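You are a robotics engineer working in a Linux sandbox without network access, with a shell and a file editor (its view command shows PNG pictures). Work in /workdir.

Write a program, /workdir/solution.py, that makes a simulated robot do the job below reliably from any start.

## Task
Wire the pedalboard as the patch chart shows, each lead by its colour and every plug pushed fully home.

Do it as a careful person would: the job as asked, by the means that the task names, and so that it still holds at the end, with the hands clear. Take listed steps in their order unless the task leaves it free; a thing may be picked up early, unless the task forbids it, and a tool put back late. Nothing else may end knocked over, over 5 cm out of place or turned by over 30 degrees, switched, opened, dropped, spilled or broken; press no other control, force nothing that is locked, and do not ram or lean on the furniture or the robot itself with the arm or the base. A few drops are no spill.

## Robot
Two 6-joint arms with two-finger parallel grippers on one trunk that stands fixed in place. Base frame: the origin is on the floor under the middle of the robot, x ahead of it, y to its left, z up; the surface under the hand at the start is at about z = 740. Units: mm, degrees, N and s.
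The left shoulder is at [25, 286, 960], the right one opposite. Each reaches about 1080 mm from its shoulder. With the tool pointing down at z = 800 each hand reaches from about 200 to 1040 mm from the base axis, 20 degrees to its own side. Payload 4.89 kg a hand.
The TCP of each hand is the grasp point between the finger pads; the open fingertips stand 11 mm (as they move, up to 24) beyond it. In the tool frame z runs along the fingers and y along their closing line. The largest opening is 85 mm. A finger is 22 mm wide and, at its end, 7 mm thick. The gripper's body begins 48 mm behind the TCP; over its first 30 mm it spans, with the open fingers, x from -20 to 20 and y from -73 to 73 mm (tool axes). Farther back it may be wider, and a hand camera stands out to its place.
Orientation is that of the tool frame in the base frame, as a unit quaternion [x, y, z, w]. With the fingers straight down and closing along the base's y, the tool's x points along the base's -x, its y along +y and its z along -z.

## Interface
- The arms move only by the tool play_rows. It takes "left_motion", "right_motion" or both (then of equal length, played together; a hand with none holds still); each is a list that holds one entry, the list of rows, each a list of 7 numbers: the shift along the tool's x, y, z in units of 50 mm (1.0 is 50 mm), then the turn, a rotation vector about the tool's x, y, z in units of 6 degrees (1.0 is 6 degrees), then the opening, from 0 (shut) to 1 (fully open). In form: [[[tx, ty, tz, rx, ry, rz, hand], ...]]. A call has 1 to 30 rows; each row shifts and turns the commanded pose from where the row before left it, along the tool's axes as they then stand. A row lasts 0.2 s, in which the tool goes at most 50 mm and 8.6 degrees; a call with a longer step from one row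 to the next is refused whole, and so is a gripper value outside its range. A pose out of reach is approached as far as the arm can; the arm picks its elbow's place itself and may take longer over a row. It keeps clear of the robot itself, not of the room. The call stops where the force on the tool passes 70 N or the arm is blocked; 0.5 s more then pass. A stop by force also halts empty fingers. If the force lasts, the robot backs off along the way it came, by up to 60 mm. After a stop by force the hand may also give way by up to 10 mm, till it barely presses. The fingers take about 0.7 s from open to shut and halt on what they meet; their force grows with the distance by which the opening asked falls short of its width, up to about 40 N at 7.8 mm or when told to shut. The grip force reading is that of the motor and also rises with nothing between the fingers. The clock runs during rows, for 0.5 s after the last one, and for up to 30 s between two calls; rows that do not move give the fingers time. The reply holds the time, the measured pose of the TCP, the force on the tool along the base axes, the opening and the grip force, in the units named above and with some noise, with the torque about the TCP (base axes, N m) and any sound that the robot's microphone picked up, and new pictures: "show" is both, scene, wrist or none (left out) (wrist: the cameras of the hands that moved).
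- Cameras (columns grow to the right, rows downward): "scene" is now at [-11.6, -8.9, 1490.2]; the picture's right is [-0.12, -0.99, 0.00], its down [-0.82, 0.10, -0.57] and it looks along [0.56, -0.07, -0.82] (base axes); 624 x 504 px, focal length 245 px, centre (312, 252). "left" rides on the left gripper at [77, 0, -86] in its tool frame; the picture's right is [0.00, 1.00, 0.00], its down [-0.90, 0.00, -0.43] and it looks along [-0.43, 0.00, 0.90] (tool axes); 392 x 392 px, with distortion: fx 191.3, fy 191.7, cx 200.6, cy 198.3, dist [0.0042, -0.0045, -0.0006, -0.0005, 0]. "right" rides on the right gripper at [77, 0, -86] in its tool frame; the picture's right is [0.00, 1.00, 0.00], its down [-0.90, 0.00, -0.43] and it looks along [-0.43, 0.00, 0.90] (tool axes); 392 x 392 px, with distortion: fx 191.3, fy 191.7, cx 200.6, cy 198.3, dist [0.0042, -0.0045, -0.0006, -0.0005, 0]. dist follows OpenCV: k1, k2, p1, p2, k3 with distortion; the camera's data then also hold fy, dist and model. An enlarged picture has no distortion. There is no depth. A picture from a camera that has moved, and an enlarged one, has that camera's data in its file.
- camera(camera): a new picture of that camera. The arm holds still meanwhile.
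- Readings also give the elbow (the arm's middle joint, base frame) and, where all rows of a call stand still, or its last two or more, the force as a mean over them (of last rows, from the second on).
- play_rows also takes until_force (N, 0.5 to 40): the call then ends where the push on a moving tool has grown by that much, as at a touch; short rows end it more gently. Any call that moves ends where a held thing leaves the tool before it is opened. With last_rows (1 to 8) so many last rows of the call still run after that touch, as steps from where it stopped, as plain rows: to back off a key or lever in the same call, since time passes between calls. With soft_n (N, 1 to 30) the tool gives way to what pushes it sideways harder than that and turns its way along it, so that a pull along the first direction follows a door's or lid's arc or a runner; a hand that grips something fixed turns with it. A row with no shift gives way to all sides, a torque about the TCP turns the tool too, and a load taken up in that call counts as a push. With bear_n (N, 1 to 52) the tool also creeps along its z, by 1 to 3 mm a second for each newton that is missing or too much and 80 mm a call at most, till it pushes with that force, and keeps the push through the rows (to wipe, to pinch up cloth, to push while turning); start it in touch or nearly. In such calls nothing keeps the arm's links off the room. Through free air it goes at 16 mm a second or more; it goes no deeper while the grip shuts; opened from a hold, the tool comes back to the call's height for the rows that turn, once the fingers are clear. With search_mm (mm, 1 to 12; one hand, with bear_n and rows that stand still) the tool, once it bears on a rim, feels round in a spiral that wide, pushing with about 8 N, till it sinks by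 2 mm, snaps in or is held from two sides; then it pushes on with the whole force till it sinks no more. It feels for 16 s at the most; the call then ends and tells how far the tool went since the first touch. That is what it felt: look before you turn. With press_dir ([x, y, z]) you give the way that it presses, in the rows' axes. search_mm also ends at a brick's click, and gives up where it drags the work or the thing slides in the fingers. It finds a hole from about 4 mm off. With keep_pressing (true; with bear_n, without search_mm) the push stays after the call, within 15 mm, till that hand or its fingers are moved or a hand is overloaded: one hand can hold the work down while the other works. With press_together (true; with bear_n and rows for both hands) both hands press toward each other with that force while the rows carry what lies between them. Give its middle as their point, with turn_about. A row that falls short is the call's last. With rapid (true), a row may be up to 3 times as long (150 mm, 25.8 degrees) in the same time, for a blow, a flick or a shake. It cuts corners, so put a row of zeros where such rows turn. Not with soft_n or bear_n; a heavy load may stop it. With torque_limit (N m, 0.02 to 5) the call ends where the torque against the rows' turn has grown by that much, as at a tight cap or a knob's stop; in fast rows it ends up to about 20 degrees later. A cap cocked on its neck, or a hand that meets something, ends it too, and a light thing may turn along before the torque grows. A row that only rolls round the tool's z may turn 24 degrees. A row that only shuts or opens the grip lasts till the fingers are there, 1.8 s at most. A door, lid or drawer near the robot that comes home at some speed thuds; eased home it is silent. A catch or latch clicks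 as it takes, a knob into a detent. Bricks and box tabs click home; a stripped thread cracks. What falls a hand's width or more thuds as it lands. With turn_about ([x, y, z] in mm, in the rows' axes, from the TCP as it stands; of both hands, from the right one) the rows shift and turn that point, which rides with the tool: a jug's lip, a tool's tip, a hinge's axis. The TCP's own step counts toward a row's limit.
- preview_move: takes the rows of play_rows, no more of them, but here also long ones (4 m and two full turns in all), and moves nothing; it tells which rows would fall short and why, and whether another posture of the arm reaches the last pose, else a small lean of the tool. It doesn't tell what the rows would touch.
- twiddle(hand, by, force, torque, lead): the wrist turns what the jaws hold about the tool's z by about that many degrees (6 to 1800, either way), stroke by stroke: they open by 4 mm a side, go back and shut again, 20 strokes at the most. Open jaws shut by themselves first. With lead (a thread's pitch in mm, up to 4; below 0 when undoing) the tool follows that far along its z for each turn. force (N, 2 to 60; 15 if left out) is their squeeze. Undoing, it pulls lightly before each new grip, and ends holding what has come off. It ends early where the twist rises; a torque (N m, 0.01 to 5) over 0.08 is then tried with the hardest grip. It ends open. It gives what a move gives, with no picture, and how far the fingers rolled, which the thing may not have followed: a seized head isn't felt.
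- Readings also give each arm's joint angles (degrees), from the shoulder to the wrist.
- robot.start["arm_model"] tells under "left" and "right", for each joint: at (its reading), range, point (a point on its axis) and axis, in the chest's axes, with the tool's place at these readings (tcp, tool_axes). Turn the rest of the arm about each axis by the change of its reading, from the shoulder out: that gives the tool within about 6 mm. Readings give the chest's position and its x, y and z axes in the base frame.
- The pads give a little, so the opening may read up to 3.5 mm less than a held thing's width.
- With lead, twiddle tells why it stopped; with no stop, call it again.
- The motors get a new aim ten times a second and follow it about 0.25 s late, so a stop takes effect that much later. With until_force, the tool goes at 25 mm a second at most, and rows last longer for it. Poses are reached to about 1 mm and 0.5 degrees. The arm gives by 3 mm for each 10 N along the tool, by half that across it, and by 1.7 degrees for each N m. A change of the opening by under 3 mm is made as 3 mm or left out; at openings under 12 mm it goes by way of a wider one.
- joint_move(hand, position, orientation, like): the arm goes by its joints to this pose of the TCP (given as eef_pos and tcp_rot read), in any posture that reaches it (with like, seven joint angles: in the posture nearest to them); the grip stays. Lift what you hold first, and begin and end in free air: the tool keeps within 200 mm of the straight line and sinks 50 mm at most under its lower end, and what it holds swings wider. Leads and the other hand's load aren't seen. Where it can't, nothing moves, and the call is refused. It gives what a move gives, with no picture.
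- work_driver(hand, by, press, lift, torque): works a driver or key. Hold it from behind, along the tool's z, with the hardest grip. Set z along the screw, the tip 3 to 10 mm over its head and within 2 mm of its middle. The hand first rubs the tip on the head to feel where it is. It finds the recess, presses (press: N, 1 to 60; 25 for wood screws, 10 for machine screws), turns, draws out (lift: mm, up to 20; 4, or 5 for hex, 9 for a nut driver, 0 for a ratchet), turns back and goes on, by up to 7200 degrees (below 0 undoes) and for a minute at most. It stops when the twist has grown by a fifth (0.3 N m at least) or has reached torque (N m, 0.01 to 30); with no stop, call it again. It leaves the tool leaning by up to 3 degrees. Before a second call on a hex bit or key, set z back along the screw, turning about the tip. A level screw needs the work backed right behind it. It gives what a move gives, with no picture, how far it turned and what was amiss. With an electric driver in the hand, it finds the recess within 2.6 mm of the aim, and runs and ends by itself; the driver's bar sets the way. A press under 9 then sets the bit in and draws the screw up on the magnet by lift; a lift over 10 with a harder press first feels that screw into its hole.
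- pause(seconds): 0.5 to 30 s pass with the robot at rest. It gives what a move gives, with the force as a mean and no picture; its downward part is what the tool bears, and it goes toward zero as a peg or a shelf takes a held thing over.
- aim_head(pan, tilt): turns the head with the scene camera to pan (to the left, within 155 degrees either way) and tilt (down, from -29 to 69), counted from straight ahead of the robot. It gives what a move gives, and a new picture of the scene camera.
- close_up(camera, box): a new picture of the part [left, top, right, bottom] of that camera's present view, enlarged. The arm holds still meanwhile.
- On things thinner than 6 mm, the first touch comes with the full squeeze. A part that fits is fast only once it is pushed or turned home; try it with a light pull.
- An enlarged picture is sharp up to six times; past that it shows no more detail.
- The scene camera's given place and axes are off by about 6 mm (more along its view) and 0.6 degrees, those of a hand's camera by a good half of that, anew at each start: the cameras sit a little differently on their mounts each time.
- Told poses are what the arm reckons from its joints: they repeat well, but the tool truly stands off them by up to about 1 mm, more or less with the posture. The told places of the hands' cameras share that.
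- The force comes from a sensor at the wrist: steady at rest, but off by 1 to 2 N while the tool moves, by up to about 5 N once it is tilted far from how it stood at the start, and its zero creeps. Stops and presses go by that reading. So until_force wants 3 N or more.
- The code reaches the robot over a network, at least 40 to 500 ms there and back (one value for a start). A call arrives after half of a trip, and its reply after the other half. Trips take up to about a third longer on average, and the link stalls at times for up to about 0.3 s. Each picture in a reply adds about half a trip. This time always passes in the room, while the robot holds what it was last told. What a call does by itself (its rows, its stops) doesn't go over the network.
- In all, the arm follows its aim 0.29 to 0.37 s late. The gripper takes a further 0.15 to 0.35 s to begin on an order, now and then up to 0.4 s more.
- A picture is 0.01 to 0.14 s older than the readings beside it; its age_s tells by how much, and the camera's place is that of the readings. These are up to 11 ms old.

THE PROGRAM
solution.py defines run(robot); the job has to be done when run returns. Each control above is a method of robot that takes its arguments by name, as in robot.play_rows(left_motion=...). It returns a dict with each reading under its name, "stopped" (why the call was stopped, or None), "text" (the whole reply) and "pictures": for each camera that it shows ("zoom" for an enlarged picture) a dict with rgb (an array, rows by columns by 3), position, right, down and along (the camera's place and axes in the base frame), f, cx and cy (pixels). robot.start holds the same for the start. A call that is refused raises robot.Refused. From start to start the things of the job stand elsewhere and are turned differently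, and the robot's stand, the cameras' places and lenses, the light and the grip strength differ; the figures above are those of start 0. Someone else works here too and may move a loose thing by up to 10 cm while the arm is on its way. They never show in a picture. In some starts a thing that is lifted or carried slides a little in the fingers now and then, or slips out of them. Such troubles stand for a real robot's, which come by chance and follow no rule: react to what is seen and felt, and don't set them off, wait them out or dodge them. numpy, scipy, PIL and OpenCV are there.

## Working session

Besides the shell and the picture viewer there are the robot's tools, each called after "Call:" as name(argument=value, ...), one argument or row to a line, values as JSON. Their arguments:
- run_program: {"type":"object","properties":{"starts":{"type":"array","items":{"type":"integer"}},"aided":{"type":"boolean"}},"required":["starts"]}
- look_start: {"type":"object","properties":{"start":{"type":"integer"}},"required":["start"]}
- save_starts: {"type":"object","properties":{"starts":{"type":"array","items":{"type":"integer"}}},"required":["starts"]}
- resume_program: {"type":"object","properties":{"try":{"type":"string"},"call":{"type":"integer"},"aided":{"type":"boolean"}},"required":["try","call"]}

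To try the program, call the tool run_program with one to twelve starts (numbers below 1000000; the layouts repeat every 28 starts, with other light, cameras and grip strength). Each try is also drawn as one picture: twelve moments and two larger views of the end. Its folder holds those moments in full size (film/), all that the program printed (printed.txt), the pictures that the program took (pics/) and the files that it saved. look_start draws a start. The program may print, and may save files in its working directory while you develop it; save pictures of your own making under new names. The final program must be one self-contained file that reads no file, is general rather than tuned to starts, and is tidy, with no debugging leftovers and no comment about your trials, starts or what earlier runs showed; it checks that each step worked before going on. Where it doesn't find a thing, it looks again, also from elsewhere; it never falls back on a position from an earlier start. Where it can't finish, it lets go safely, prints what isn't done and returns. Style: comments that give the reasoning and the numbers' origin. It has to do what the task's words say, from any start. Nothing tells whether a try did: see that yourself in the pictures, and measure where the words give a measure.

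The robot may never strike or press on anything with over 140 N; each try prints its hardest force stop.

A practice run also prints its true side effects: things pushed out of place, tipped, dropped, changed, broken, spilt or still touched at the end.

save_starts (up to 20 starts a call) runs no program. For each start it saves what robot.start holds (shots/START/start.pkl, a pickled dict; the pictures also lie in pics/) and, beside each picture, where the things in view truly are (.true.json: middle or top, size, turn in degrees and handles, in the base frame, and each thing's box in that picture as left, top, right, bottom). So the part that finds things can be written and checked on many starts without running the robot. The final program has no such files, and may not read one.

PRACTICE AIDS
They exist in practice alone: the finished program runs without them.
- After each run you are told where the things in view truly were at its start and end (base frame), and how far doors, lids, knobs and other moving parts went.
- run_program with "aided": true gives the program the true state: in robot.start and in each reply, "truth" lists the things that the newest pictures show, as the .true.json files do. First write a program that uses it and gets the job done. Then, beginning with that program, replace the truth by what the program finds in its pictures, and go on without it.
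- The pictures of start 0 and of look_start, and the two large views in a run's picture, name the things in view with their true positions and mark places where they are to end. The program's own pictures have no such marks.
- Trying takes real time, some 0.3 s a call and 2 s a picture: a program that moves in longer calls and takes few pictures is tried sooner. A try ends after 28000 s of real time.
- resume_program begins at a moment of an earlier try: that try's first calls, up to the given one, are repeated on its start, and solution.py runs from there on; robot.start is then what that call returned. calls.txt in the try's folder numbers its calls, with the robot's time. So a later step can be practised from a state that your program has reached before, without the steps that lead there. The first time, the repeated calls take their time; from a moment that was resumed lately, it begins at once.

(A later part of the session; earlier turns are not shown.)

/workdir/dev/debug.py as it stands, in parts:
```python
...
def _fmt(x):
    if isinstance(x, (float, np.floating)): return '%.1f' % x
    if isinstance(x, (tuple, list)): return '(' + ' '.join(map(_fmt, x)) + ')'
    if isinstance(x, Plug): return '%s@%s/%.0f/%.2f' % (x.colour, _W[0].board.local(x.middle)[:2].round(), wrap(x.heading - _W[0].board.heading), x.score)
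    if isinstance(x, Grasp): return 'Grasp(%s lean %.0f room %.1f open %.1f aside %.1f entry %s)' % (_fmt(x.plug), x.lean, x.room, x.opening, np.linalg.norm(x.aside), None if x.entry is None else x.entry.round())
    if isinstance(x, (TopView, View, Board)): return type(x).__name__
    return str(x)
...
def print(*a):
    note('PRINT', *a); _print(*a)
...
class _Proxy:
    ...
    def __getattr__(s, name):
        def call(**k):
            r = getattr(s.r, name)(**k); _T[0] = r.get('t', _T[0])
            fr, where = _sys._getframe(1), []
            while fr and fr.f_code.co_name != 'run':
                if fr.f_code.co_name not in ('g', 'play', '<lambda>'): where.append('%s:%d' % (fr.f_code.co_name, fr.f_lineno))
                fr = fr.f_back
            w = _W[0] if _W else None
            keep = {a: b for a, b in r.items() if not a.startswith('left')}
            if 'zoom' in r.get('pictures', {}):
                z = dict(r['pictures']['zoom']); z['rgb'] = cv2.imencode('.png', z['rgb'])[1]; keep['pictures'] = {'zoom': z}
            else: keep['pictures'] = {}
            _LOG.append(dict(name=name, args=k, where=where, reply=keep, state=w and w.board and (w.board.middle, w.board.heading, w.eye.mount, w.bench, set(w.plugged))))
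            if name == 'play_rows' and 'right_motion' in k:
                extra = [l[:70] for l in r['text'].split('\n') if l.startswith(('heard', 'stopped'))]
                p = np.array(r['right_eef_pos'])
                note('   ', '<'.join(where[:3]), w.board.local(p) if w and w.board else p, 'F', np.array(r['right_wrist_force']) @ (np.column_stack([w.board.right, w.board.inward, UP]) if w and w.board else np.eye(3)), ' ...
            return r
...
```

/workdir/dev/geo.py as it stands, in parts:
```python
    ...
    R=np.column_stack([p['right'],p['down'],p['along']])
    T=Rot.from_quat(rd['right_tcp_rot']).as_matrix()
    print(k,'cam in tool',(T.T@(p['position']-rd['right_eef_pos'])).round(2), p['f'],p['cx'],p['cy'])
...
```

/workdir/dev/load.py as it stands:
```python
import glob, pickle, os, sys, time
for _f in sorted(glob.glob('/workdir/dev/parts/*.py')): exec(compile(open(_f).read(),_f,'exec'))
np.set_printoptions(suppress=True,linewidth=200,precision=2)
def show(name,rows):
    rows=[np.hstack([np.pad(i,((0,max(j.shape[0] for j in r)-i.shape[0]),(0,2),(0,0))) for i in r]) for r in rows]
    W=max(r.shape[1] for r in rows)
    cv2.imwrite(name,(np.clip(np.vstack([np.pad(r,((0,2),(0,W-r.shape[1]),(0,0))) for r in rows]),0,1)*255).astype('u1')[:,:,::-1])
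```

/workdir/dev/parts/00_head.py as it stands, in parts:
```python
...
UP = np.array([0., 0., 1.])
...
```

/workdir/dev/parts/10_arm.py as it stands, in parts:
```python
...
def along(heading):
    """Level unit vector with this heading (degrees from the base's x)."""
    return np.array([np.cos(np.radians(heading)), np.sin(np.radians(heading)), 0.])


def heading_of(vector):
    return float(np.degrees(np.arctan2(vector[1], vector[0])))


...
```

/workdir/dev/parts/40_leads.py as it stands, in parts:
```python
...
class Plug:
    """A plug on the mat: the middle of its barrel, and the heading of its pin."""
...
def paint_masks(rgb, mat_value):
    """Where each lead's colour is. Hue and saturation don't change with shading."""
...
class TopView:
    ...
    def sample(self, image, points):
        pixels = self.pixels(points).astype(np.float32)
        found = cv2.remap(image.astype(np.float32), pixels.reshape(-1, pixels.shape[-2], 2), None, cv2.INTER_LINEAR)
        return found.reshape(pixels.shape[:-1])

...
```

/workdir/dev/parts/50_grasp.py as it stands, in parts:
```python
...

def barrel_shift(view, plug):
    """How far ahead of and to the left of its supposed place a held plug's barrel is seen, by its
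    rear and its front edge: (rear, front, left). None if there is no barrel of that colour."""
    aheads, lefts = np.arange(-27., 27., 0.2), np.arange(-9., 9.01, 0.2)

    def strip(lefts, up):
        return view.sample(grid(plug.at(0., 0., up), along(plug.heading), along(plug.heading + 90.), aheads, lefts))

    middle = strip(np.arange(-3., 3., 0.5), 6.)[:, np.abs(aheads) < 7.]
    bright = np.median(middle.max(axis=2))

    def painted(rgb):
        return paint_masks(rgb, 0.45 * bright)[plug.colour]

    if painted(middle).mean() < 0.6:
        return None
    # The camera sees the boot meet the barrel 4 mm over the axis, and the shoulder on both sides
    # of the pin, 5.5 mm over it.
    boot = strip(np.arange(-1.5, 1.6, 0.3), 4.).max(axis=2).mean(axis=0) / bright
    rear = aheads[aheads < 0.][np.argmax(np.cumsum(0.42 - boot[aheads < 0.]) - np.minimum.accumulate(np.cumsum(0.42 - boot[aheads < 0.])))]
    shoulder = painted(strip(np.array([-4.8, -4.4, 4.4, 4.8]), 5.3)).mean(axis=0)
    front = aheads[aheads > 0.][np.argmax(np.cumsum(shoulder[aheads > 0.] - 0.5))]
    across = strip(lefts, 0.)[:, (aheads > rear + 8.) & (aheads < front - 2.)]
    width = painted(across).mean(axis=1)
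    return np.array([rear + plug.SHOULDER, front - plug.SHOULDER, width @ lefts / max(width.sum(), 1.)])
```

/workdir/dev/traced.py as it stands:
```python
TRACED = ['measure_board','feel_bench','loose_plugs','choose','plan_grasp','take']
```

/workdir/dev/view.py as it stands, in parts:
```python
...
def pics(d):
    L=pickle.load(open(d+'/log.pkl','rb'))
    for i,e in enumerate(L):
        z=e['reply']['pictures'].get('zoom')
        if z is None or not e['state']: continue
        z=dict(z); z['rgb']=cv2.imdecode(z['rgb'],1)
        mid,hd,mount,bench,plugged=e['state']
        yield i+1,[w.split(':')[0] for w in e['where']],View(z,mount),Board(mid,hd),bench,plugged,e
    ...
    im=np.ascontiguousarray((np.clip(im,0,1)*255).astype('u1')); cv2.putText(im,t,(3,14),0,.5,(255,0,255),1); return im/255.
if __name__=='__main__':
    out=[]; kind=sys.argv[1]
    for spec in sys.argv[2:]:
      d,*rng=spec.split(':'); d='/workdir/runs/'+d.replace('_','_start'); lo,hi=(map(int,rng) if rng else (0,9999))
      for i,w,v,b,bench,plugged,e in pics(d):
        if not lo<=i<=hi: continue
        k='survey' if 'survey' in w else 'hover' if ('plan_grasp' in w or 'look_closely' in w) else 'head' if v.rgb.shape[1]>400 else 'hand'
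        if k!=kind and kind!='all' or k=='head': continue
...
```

View /workdir/dev/t.png

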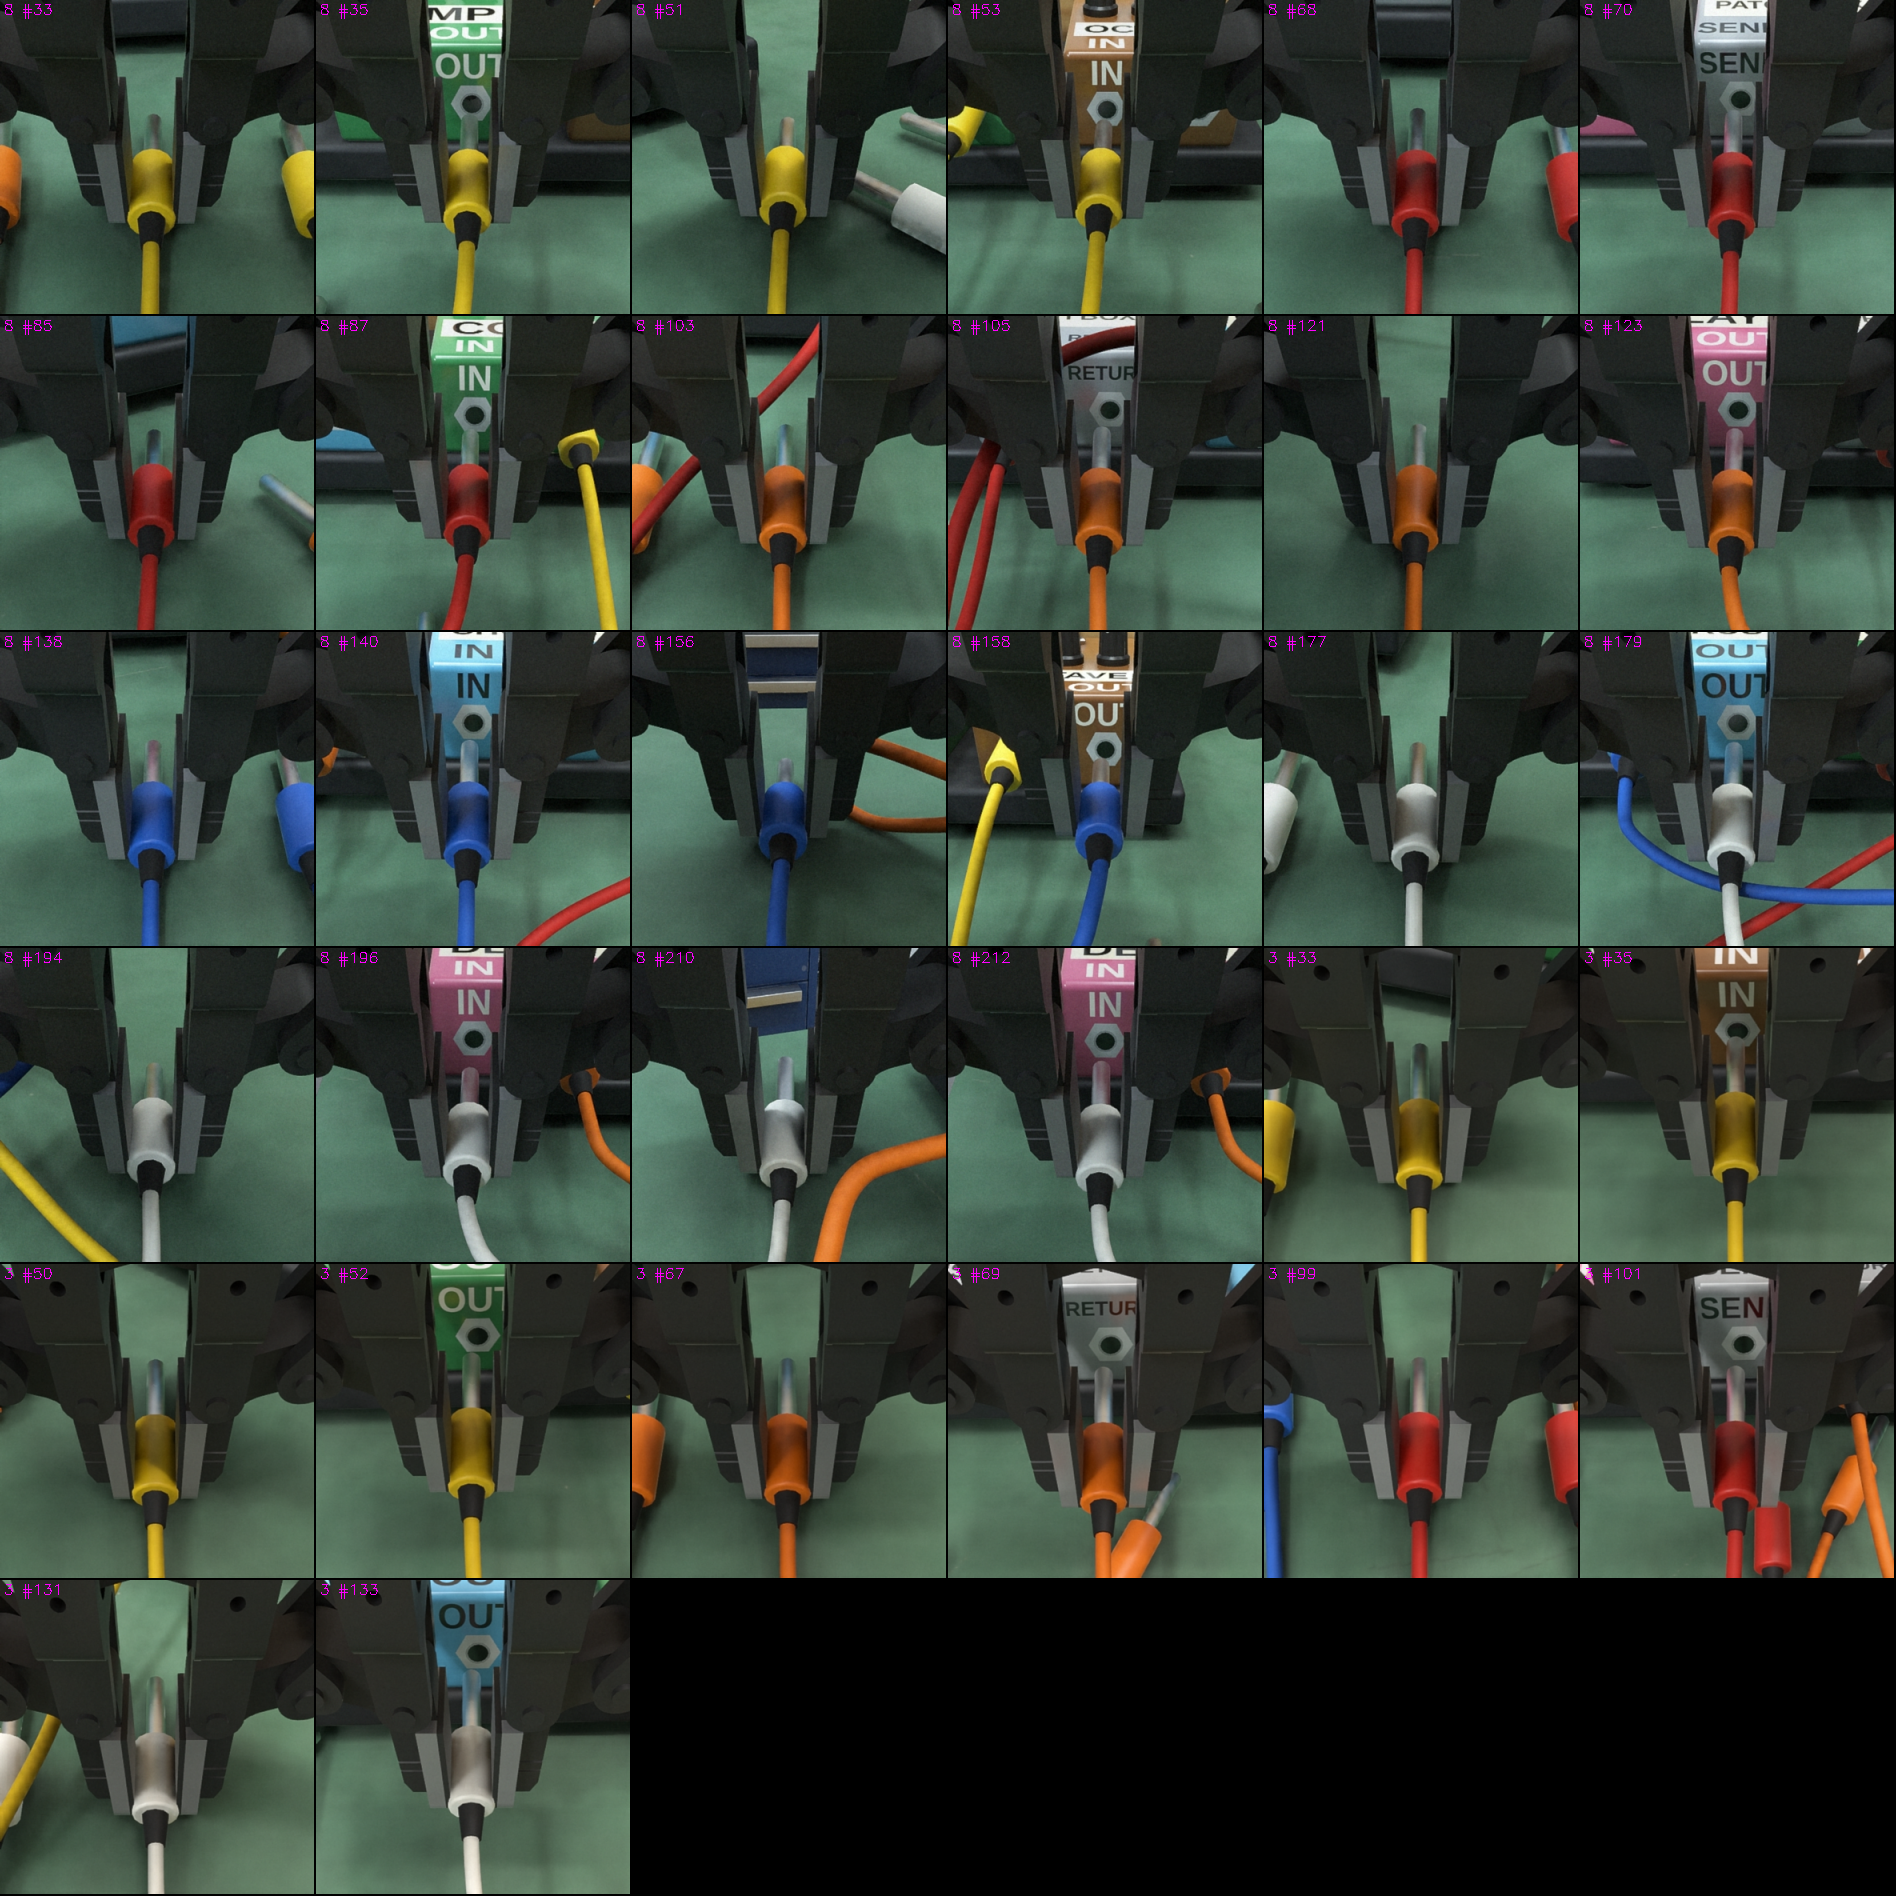

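```bash
cd /workdir/dev; python - <<'E'
s=open('parts/50_grasp.py').read()
s=s[:s.index('def barrel_shift')].rstrip()+'\n'
open('parts/50_grasp.py','w').write(s)
E
cat > parts/45_close.py <<'E'


def plug_shift(view, plug, reach=9.):
    """Find a plug close to its supposed place, seen from behind and above, by the contrast across
    its outline. Returns how far ahead its rear end and its shoulder are seen, and how far to the
    left; None if no plug of that colour is there."""
    ahead = along(plug.heading)
    left = np.cross(view.place - plug.middle, ahead)
    left /= np.linalg.norm(left)
    axes = np.array([ahead, left, np.cross(ahead, left)])

    def ring(station, radius, angles):
        """Points round the plug's axis, on both sides; angle 0 faces the camera."""
        angles = np.radians(np.r_[angles, np.negative(angles)])
        return np.column_stack([np.full_like(angles, station), radius * np.sin(angles), radius * np.cos(angles)])

    def colours(spots, shifts):
        return view.sample(plug.middle + (shifts[:, None] + spots) @ axes)

    def contrast(outer, inner, shifts):
        """Relative to the brightness, so that it counts the same in the hand's shadow."""
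        outer, inner = colours(outer, shifts), colours(inner, shifts)
        return (outer - inner) / (outer.max(axis=2) + inner.max(axis=2) + 0.1)[..., None]

    # The black boot is 8 mm thick at the barrel and 6 at its end; all round it is lighter.
    boot = [np.vstack([ring(-plug.SHOULDER, 4. + side, np.arange(5., 90., 10.)), ring(-17., 3.6 + side, [90.]),
                       ring(-19., 3.4 + side, [90.]), ring(-21., 3.3 + side, [90.]),
                       ring(plug.BOOT - side * 1.5, 2.8, [10., 30.])]) for side in (0.9, -0.9)]
    shifts = np.array(list(itertools.product(np.arange(-reach, reach, 0.25), np.arange(-4., 4.1, 0.25), [0.])))
    score = contrast(*boot, shifts).max(axis=2).mean(axis=1)
    weight = np.maximum(score - 0.9 * score.max(), 0.)
    if score.max() < 0.2:
        return None
    rear = weight @ shifts / weight.sum()
    barrel = colours(np.vstack([ring(station, 7., [10., 25.]) for station in np.arange(-11., 10., 2.)]), rear[None])
    if paint_masks(barrel, 0.3 * np.median(barrel.max(axis=2)))[plug.colour].mean() < 0.4:
        return None

    shoulder = [ring(plug.SHOULDER + side, 7., np.arange(5., 60., 7.)) for side in (1., -1.)]
    shifts = rear + np.outer(np.arange(-6., 6., 0.1), [1., 0., 0.])
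    score = np.sqrt(np.linalg.norm(contrast(*shoulder, shifts), axis=2)).mean(axis=1)
    weight = np.maximum(score - 0.9 * score.max(), 0.)
    return np.array([rear[0], weight @ shifts[:, 0] / weight.sum(), rear[1]])
E
cat > t_hand.py <<'E'
exec(open("view.py").read().split("if __name__")[0])
from scipy.spatial.transform import Rotation as Ro
out=[]
for d in sys.argv[1:]:
    d='/workdir/runs/'+d.replace('_','_start'); print(d)
    for i,w,v,b,bench,plugged,e in pics(d):
        if 'survey' in w or 'plan_grasp' in w or 'look_closely' in w or v.rgb.shape[1]>400: continue
        r=e['reply']; tcp=np.array(r['right_eef_pos']); R=Ro.from_quat(r['right_tcp_rot']).as_matrix(); hd=heading_of(R[:,1])-90
        tips=tcp+24.7*R[:,2]; lean=np.degrees(np.arctan2(R[:,2]@along(hd),-R[2,2]))
        tr=min([t for t in r['truth'] if 'plug' in t['name']],key=lambda t:np.linalg.norm(t['centre']-tips),default=None)
        if tr is None: print(i,'none'); continue
        p=Plug(tr['name'].split()[0],np.array(tr['centre'])-9*along(hd),hd); true=p.middle.copy()
        if tips[2]<760: up=bench+7-tips[2]
        p.middle=tips+2*along(hd)+up*UP
        s=plug_shift(v,p)
        print(i,p.colour,'lean %.0f'%lean,'tilt',tr['tilt'],'true',np.array([(true-p.middle)@x for x in (along(hd),along(hd+90),UP)]).round(1),'seen',None if s is None else (s.round(1),round(s[1]-s[0],1)))
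E
python t_hand.py 009_0 009_8 009_3
```

```text
/workdir/runs/009_start0Traceback (most recent call last):
  File "/workdir/dev/t_hand.py", line 8, in <module>
    r=e['reply']; tcp=np.array(r['right_eef_pos']); R=Ro.from_quat(r['right_tcp_rot']).as_matrix(); hd=heading_of(R[:,1])-90
                               ~^^^^^^^^^^^^^^^^^
KeyError: 'right_eef_pos'
```

```bash
cd /workdir/dev; sed -i "s/^    for i,e in enumerate(L):/    for i,e in enumerate(L):\n        if 'right_eef_pos' in e['reply']: last=e['reply']\n        else: e['reply']={**last,**e['reply']}/" view.py; python t_hand.py 009_0 009_8 009_3
```

```text
/workdir/runs/009_start0
33 yellow lean -0 tilt 90 true [-0.4 -0.2  0. ] seen (array([-0.2, -0. , -0.5]), np.float64(0.2))
35 yellow lean -0 tilt 91 true [-0.1 -0.9  0.2] seen (array([-0.2,  0.3, -0.5]), np.float64(0.5))
61 yellow lean 0 tilt 90 true [-0.5 -0.2  0. ] seen (array([-0.3, -0.3, -0.6]), np.float64(0.0))
63 yellow lean -0 tilt 90 true [ 0.3 -1.3 -0.6] seen (array([ 0.1,  0.1, -0.6]), np.float64(0.0))
78 orange lean -0 tilt 90 true [-1.  -0.3  0. ] seen (array([-0.9, -0.7, -0.4]), np.float64(0.3))
80 orange lean 0 tilt 90 true [-0.8 -1.5  0.1] seen (array([-1.2, -0.8, -0.6]), np.float64(0.3))
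95 orange lean -0 tilt 90 true [-0.  -0.9  0. ] seen (array([-0.6, -0.3, -0.2]), np.float64(0.3))
97 orange lean -0 tilt 90 true [-0.4 -1.4 -0.5] seen (array([-1.1, -0.8, -0.8]), np.float64(0.3))
113 red lean 0 tilt 90 true [ 0.4 -1.2  0. ] seen (array([-0.3, -0.2, -0.4]), np.float64(0.1))
115 red lean 0 tilt 90 true [-0.4 -1.1 -0.7] seen (array([-0.4, -0.3, -0.6]), np.float64(0.2))
131 red lean -0 tilt 90 true [-0.6 -1.2  0. ] seen (array([-0.5, -0.2, -0.5]), np.float64(0.3))
133 red lean -0 tilt 90 true [-0.8 -1.1  0.3] seen (array([-0.8, -0.6, -1. ]), np.float64(0.2))
148 blue lean -0 tilt 90 true [-1.4 -1.2  0. ] seen (array([-1.8, -1.8, -0.8]), np.float64(0.0))
150 blue lean 0 tilt 90 true [-0.8 -1.   0.6] seen (array([-1.5, -1.2, -0.3]), np.float64(0.4))
165 blue lean 0 tilt 93 true [-1.2 -0.2  1. ] seen (array([-1.3, -0.3, -0.5]), np.float64(1.0))
167 blue lean 0 tilt 92 true [-0.8 -0.7  1. ] seen (array([-1. , -0. , -0.4]), np.float64(1.0))
188 white lean 0 tilt 90 true [-2.5 -0.5  0. ] seen (array([-2.2, -1.9, -0.3]), np.float64(0.3))
190 white lean -0 tilt 91 true [-1.7 -1.1  0.7] seen (array([-2.2, -1.7, -0.4]), np.float64(0.5))
206 white lean 0 tilt 90 true [-2.7 -0.9  0. ] seen (array([-2.8, -2.4, -0.1]), np.float64(0.3))
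208 white lean -0 tilt 90 true [-2.6 -1.7  0.4] seen (array([-2.8, -2.5, -0.5]), np.float64(0.2))
/workdir/runs/009_start8
33 yellow lean 15 tilt 90 true [-2.2 -0.1  0.7] seen (array([-3.9, -3.6,  1.3]), np.float64(0.3))
35 yellow lean 15 tilt 90 true [-1.9 -0.3  0.4] seen (array([-4.5, -4.6,  1.2]), np.float64(-0.1))
51 yellow lean 20 tilt 90 true [-1.4 -0.5  0.7] seen (array([-3.6, -3.4,  1.1]), np.float64(0.2))
53 yellow lean 20 tilt 90 true [-1.9  0.2  0.8] seen (array([-3.7, -3.2,  1.5]), np.float64(0.5))
68 red lean 10 tilt 90 true [-1.2  0.4  0.7] seen (array([-2.8, -2.4,  1.3]), np.float64(0.4))
70 red lean 10 tilt 90 true [-1.5 -0.2  1.2] seen (array([-3.4, -2.9,  1. ]), np.float64(0.5))
85 red lean 15 tilt 90 true [-0.8 -0.1  0.7] seen (array([-3.4, -3.4,  1.2]), np.float64(-0.0))
87 red lean 15 tilt 90 true [-0.5 -0.2  0.3] seen (array([-2.8, -2.5,  1. ]), np.float64(0.3))
103 orange lean 10 tilt 90 true [-1.2  0.7  0.7] seen (array([-3. , -2.7,  1.3]), np.float64(0.3))
105 orange lean 10 tilt 90 true [-1.3  0.3  0.4] seen (array([-3. , -2.7,  0.9]), np.float64(0.4))
121 orange lean 10 tilt 90 true [0.1 0.4 0.7] seen (array([-2.5, -2.4,  0.6]), np.float64(0.1))
123 orange lean 10 tilt 90 true [0.  0.3 0.7] seen (array([-2. , -1.7,  1. ]), np.float64(0.3))
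138 blue lean 10 tilt 90 true [-1.3  0.3  0.7] seen (array([-3.2, -3. ,  1. ]), np.float64(0.2))
140 blue lean 10 tilt 90 true [-1.1 -0.3  1.7] seen (array([-2.5, -1.8,  1.2]), np.float64(0.7))
156 blue lean 25 tilt 90 true [-5.6  0.3  0.7] seen (array([-6.1, -6.2,  0.4]), np.float64(-0.1))
158 blue lean 25 tilt 90 true [-5.2 -0.1  0.8] seen (array([-7. , -6.5,  1. ]), np.float64(0.5))
177 white lean 10 tilt 90 true [-2.  -0.5  0.7] seen (array([-3.8, -3.6,  1.3]), np.float64(0.2))
179 white lean 10 tilt 90 true [-1.8 -0.6  0.4] seen (array([-3. , -2.7,  1.2]), np.float64(0.3))
194 white lean 10 tilt 85 true [-2.1 -0.1  0.7] seen (array([-1.9, -4. ,  0.7]), np.float64(-2.1))
196 white lean 10 tilt 85 true [-1.8 -0.1  0.8] seen (array([-1.2, -2.8,  1.2]), np.float64(-1.6))
210 white lean 10 tilt 91 true [-1.7 -0.4  0.7] seen (array([-2.8, -2.1,  0.2]), np.float64(0.7))
212 white lean 10 tilt 91 true [-2.2  0.4  0.8] seen (array([-4.1, -3. ,  1.3]), np.float64(1.1))
/workdir/runs/009_start3
33 yellow lean -0 tilt 90 true [-0.4  0.7  0. ] seen (array([-0.8, -0.9,  0.5]), np.float64(-0.1))
35 yellow lean 0 tilt 90 true [-0.3  0.4  0.1] seen (array([-1.3, -1.2,  0.7]), np.float64(0.0))
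50 yellow lean 0 tilt 90 true [-0.6  0.7  0. ] seen (array([-0.9, -0.9,  0. ]), np.float64(-0.1))
52 yellow lean 0 tilt 90 true [-0.7  0.7 -0.3] seen (array([-1.4, -1.3,  0.3]), np.float64(0.1))
67 orange lean -0 tilt 90 true [-0.7  0.5  0. ] seen (array([-1.2, -1.1,  0.5]), np.float64(0.0))
69 orange lean -0 tilt 90 true [-0.9 -0.5  0. ] seen (array([-1.2, -0.9, -0. ]), np.float64(0.3))
99 red lean 0 tilt 90 true [ 0.1 -0.3  0. ] seen (array([-0.6, -0.5,  0.5]), np.float64(0.1))
101 red lean -0 tilt 90 true [ 0.4 -0.1 -0.3] seen (array([-0.5, -0.5,  0.5]), np.float64(-0.0))
131 white lean -0 tilt 90 true [-0.9  1.   0. ] seen (array([-1.3, -1.3,  0.6]), np.float64(0.0))
133 white lean -0 tilt 90 true [-1.3  0.8  0.6] seen (array([-1.6, -1.3,  0.6]), np.float64(0.3))
```

```bash
cd /workdir/dev; ls; wc -l parts/*; cat build.sh; cat parts/00_head.py parts/10_arm.py
```

```text
V.pkl
build.sh
cal_008_start12.pkl
cal_008_start15.pkl
cal_008_start16.pkl
cal_008_start18.pkl
cal_008_start22.pkl
cal_008_start6.pkl
cal_008_start8.pkl
cal_008_start9.pkl
collect.py
cols.py
cols2.py
debug.py
geo.py
geo2.py
geo3.py
lib0.py
load.py
ov0.png
ov1.png
overview.py
parts
reach.py
runs
shots
t.png
t.py
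t2.png
t_board.py
t_chart.py
t_chart2.py
t_hand.py
t_ortho.py
t_plugs.py
tile.py
traced.py
view.py
   13 parts/00_head.py
  218 parts/10_arm.py
  167 parts/20_board.py
   64 parts/30_chart.py
  122 parts/40_leads.py
   43 parts/45_close.py
   77 parts/50_grasp.py
  286 parts/60_job.py
  990 total
#!/bin/bash
# build.sh [final]
cd /workdir/dev
if [ "$1" = final ]; then cat parts/*.py | grep -v '^ *note(' > ../solution.py
else (cat parts/*.py; echo; cat traced.py debug.py) > ../solution.py; fi
python -m pyflakes ../solution.py 2>/dev/null; python -c "import ast;ast.parse(open('/workdir/solution.py').read())"; wc -l ../solution.py
"""Wire the pedalboard as its patch chart shows."""
import itertools

import cv2
import numpy as np
from scipy.optimize import least_squares
from scipy.spatial.transform import Rotation

UP = np.array([0., 0., 1.])

# Hues (degrees) of the boxes' paints and of the leads; the fifth box is grey, the fifth lead white.
BOX_HUES = {'pink': 338., 'blue': 202., 'green': 135., 'brown': 26.}
LEAD_HUES = {'red': 2., 'orange': 24., 'yellow': 50., 'blue': 221.}


# ---------------------------------------------------------------- geometry

def along(heading):
    """Level unit vector with this heading (degrees from the base's x)."""
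    return np.array([np.cos(np.radians(heading)), np.sin(np.radians(heading)), 0.])


def heading_of(vector):
    return float(np.degrees(np.arctan2(vector[1], vector[0])))


def wrap(angle):
    return (angle + 180.) % 360. - 180.


def tool_axes(heading, lean):
    """Fingers down and closing across the heading, the camera trailing behind; with a lean
    the wrist tips back, so that the fingers point forward and down."""
    turn = Rotation.from_euler('ZY', [heading, -lean], degrees=True)
    return turn.as_matrix() @ np.diag([-1., 1., -1.])


# ---------------------------------------------------------------- arm

class Arm:
    """One arm, moved in straight lines between poses (TCP, heading, lean)."""

    # From robot.start["arm_model"]: the arm's plane passes 135 mm from its base axis, the last
    # two joints cross 242 mm behind the TCP and 100 mm from the one before, and the two long
    # links make 817 mm. 795 keeps the elbow bent by 27 degrees; the wrist rolls 175 either way.
    SIDE_STEP, HAND, WRIST, STRETCH, ROLL = 135., 242., 100., 795., 166.

    def __init__(self, robot, side):
        self.robot, self.side = robot, side
        self.reply = robot.start
        self.base = np.add(robot.start['chest position'], robot.start['arm_model'][side]['point'][0])
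        self.heading = 0.
        self.opening = self.gap
        self.take_measured()

    def reading(self, name):
        return np.array(self.reply[f'{self.side}_{name}'], float)

    @property
    def tcp(self):
        return self.reading('eef_pos')

    @property
    def axes(self):
        return Rotation.from_quat(self.reading('tcp_rot')).as_matrix()

    @property
    def gap(self):
        return float(self.reading('finger_gap'))

    @property
    def force(self):
        return self.reading('wrist_force')

    def take_measured(self):
        """Rows add to the commanded pose, which isn't told; after a stop it is the measured one."""
        self.aim, self.aim_axes = self.tcp, self.axes
        self.heading += wrap(heading_of(self.axes[:, 1]) - 90. - self.heading)
        self.lean = float(np.degrees(np.arctan2(self.axes[:, 2] @ along(self.heading), -self.axes[2, 2])))

    def posture(self, tcp, heading, lean):
        """How far the two long links must stretch, and the heading of the arm's plane."""
        pointing = tool_axes(heading, lean)[:, 2]
        wrist = tcp - self.HAND * pointing - self.base
        outward = 1. if self.side == 'left' else -1.
        plane = heading_of(wrist) + outward * np.degrees(np.arcsin(self.SIDE_STEP / np.hypot(*wrist[:2])))
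        normal = along(plane + 90.)
        link = np.cross(pointing, normal)
        wrist = wrist - self.WRIST * link / np.linalg.norm(link)
        return np.linalg.norm(wrist - normal * (wrist @ normal)), plane

    def reaches(self, tcp, heading, lean):
        stretch, plane = self.posture(tcp, heading, lean)
        return stretch < self.STRETCH and abs(wrap(heading - plane)) < self.ROLL

    def rows_through(self, poses, speed, opening):
        rows, shift, turn = [], self.aim, self.aim_axes
        last = self.aim, self.heading, self.lean
        for tcp, heading, lean in poses:
            # The heading is counted from the arm's plane, so the wrist never rolls through its stop.
            plane = self.posture(tcp, heading, lean)[1]
            goal = np.array(tcp, float), plane + wrap(heading - plane), lean
            # A row lasts 0.2 s and may turn 8.6 degrees.
            count = int(np.ceil(max(np.linalg.norm(goal[0] - last[0]) / (0.2 * speed),
                                    np.hypot(goal[1] - last[1], goal[2] - last[2]) / 7.5, 1.)))
            for part in np.arange(1, count + 1) / count:
                place, *angles = (a + part * (b - a) for a, b in zip(last, goal))
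                axes = tool_axes(*angles)
                roll = Rotation.from_matrix(turn.T @ axes).as_rotvec(degrees=True)
                row = np.r_[turn.T @ (place - shift) / 50., roll / 6., opening / 85.]
                rows.append((row.tolist(), place, axes, angles))
                shift, turn = place, axes
            last = goal
        return rows

    def play(self, rows, **options):
        self.reply = self.robot.play_rows(**{f'{self.side}_motion': [rows]}, **options)

    def go(self, *poses, speed=200., opening=None, guard=None):
        """Move through the poses; False if a force (guard, N) or anything else stopped the move."""
        if opening is not None:
            self.opening = opening
        options = {} if guard is None else {'until_force': guard}
        rows = self.rows_through(poses, speed, min(self.opening, 85.))
        before = self.force
        for first in range(0, len(rows), 30):
            batch = rows[first:first + 30]
            self.play([row[0] for row in batch], **options)
            _, self.aim, self.aim_axes, (self.heading, self.lean) = batch[-1]
            if self.reply['stopped']:
                self.take_measured()
                return False
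        # In free air the tool stands at its commanded pose but for the joints' steps of about
        # 1 mm. Leaning half on the reading keeps the book-keeping from drifting.
        if np.linalg.norm(self.force - before) < 2.5:
            self.aim = (self.aim + self.tcp) / 2.
            off = Rotation.from_matrix(self.aim_axes.T @ self.axes).as_rotvec()
            self.aim_axes = self.aim_axes @ Rotation.from_rotvec(off / 2.).as_matrix()
        return True

    def shift(self, by, **options):
        return self.go((self.aim + by, self.heading, self.lean), **options)

    def grip(self, opening):
        """A single row that only moves the fingers lasts till they are there."""
        self.opening = opening
        self.play([[0., 0., 0., 0., 0., 0., opening / 85.]])


# ---------------------------------------------------------------- cameras

class View:
    """An enlarged picture (these have no distortion) and the pinhole camera that took it."""

    def __init__(self, picture, mount=np.zeros(6)):
        self.rgb = picture['rgb'].astype(np.float32) / 255.
        self.f, self.middle = picture['f'], np.array([picture['cx'], picture['cy']])
        self.told = (np.array(picture['position']),
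                     np.column_stack([picture['right'], picture['down'], picture['along']]))
        self.remount(mount)

    def remount(self, mount):
        """Correct the told pose by a shift (mm) and a turn (degrees) in the camera's axes."""
        place, axes = self.told
        self.place = place + axes @ mount[:3]
        self.axes = axes @ Rotation.from_rotvec(mount[3:], degrees=True).as_matrix()

    def project(self, points):
        seen = (points - self.place) @ self.axes
        return self.middle + self.f * seen[..., :2] / np.maximum(seen[..., 2:], 1e-3)

    def on_plane(self, pixels, point, normal):
        flat = (np.asarray(pixels, float) - self.middle) / self.f
        rays = np.concatenate([flat, np.ones_like(flat[..., :1])], axis=-1) @ self.axes.T
        return self.place + rays * ((point - self.place) @ normal / (rays @ normal))[..., None]

    def sample(self, points, image=None):
        """The picture (or a map made from it) at a grid of points in space; 0 outside."""
        pixels = self.project(points).astype(np.float32)
        return cv2.remap(self.rgb if image is None else image, pixels, None, cv2.INTER_LINEAR)


class Camera:
    """Takes enlarged pictures of places in the room."""

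    def __init__(self, robot, name):
        self.robot, self.name = robot, name
        self.mount = np.zeros(6)
        self.whole = View(robot.start['pictures'][name])

    def picture(self, pixel, zoom):
        size = np.array(self.whole.rgb.shape[1::-1])
        span = np.round(size / zoom)
        corner = np.clip(np.round(pixel - span / 2.), 0, size - span)
        reply = self.robot.close_up(camera=self.name, box=[int(k) for k in (*corner, *(corner + span))])
        return View(reply['pictures']['zoom'], self.mount)

    def look(self, point, zoom):
        return self.picture(self.whole.project(point), zoom)


class HandCamera(Camera):
    def __init__(self, robot, arm):
        super().__init__(robot, arm.side)
        self.arm = arm
        self.offset = arm.axes.T @ (self.whole.place - arm.tcp)
        self.turn = arm.axes.T @ self.whole.axes

    def look(self, point, zoom):
        self.whole.told = self.arm.tcp + self.arm.axes @ self.offset, self.arm.axes @ self.turn
        self.whole.remount(self.mount)
        return super().look(point, zoom)

    def pose_at(self, place, heading, lean):
        """The tool pose that puts the camera at this place."""
        return place - tool_axes(heading, lean) @ self.offset, heading, lean


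def grid(origin, across, down, columns, rows):
    """Points of a plane, laid out like the pixels of a picture."""
    return origin + np.asarray(columns)[None, :, None] * across + np.asarray(rows)[:, None, None] * down


def hsv_of(rgb):
    return np.moveaxis(cv2.cvtColor(np.ascontiguousarray(rgb, np.float32), cv2.COLOR_RGB2HSV), -1, 0)


def blobs(mask, least):
    """The pixels (column, row) of each connected patch of at least that area."""
    count, labels, stats, _ = cv2.connectedComponentsWithStats(mask.astype(np.uint8))
    return [np.argwhere(labels == k)[:, ::-1] for k in range(1, count) if stats[k, cv2.CC_STAT_AREA] >= least]
```

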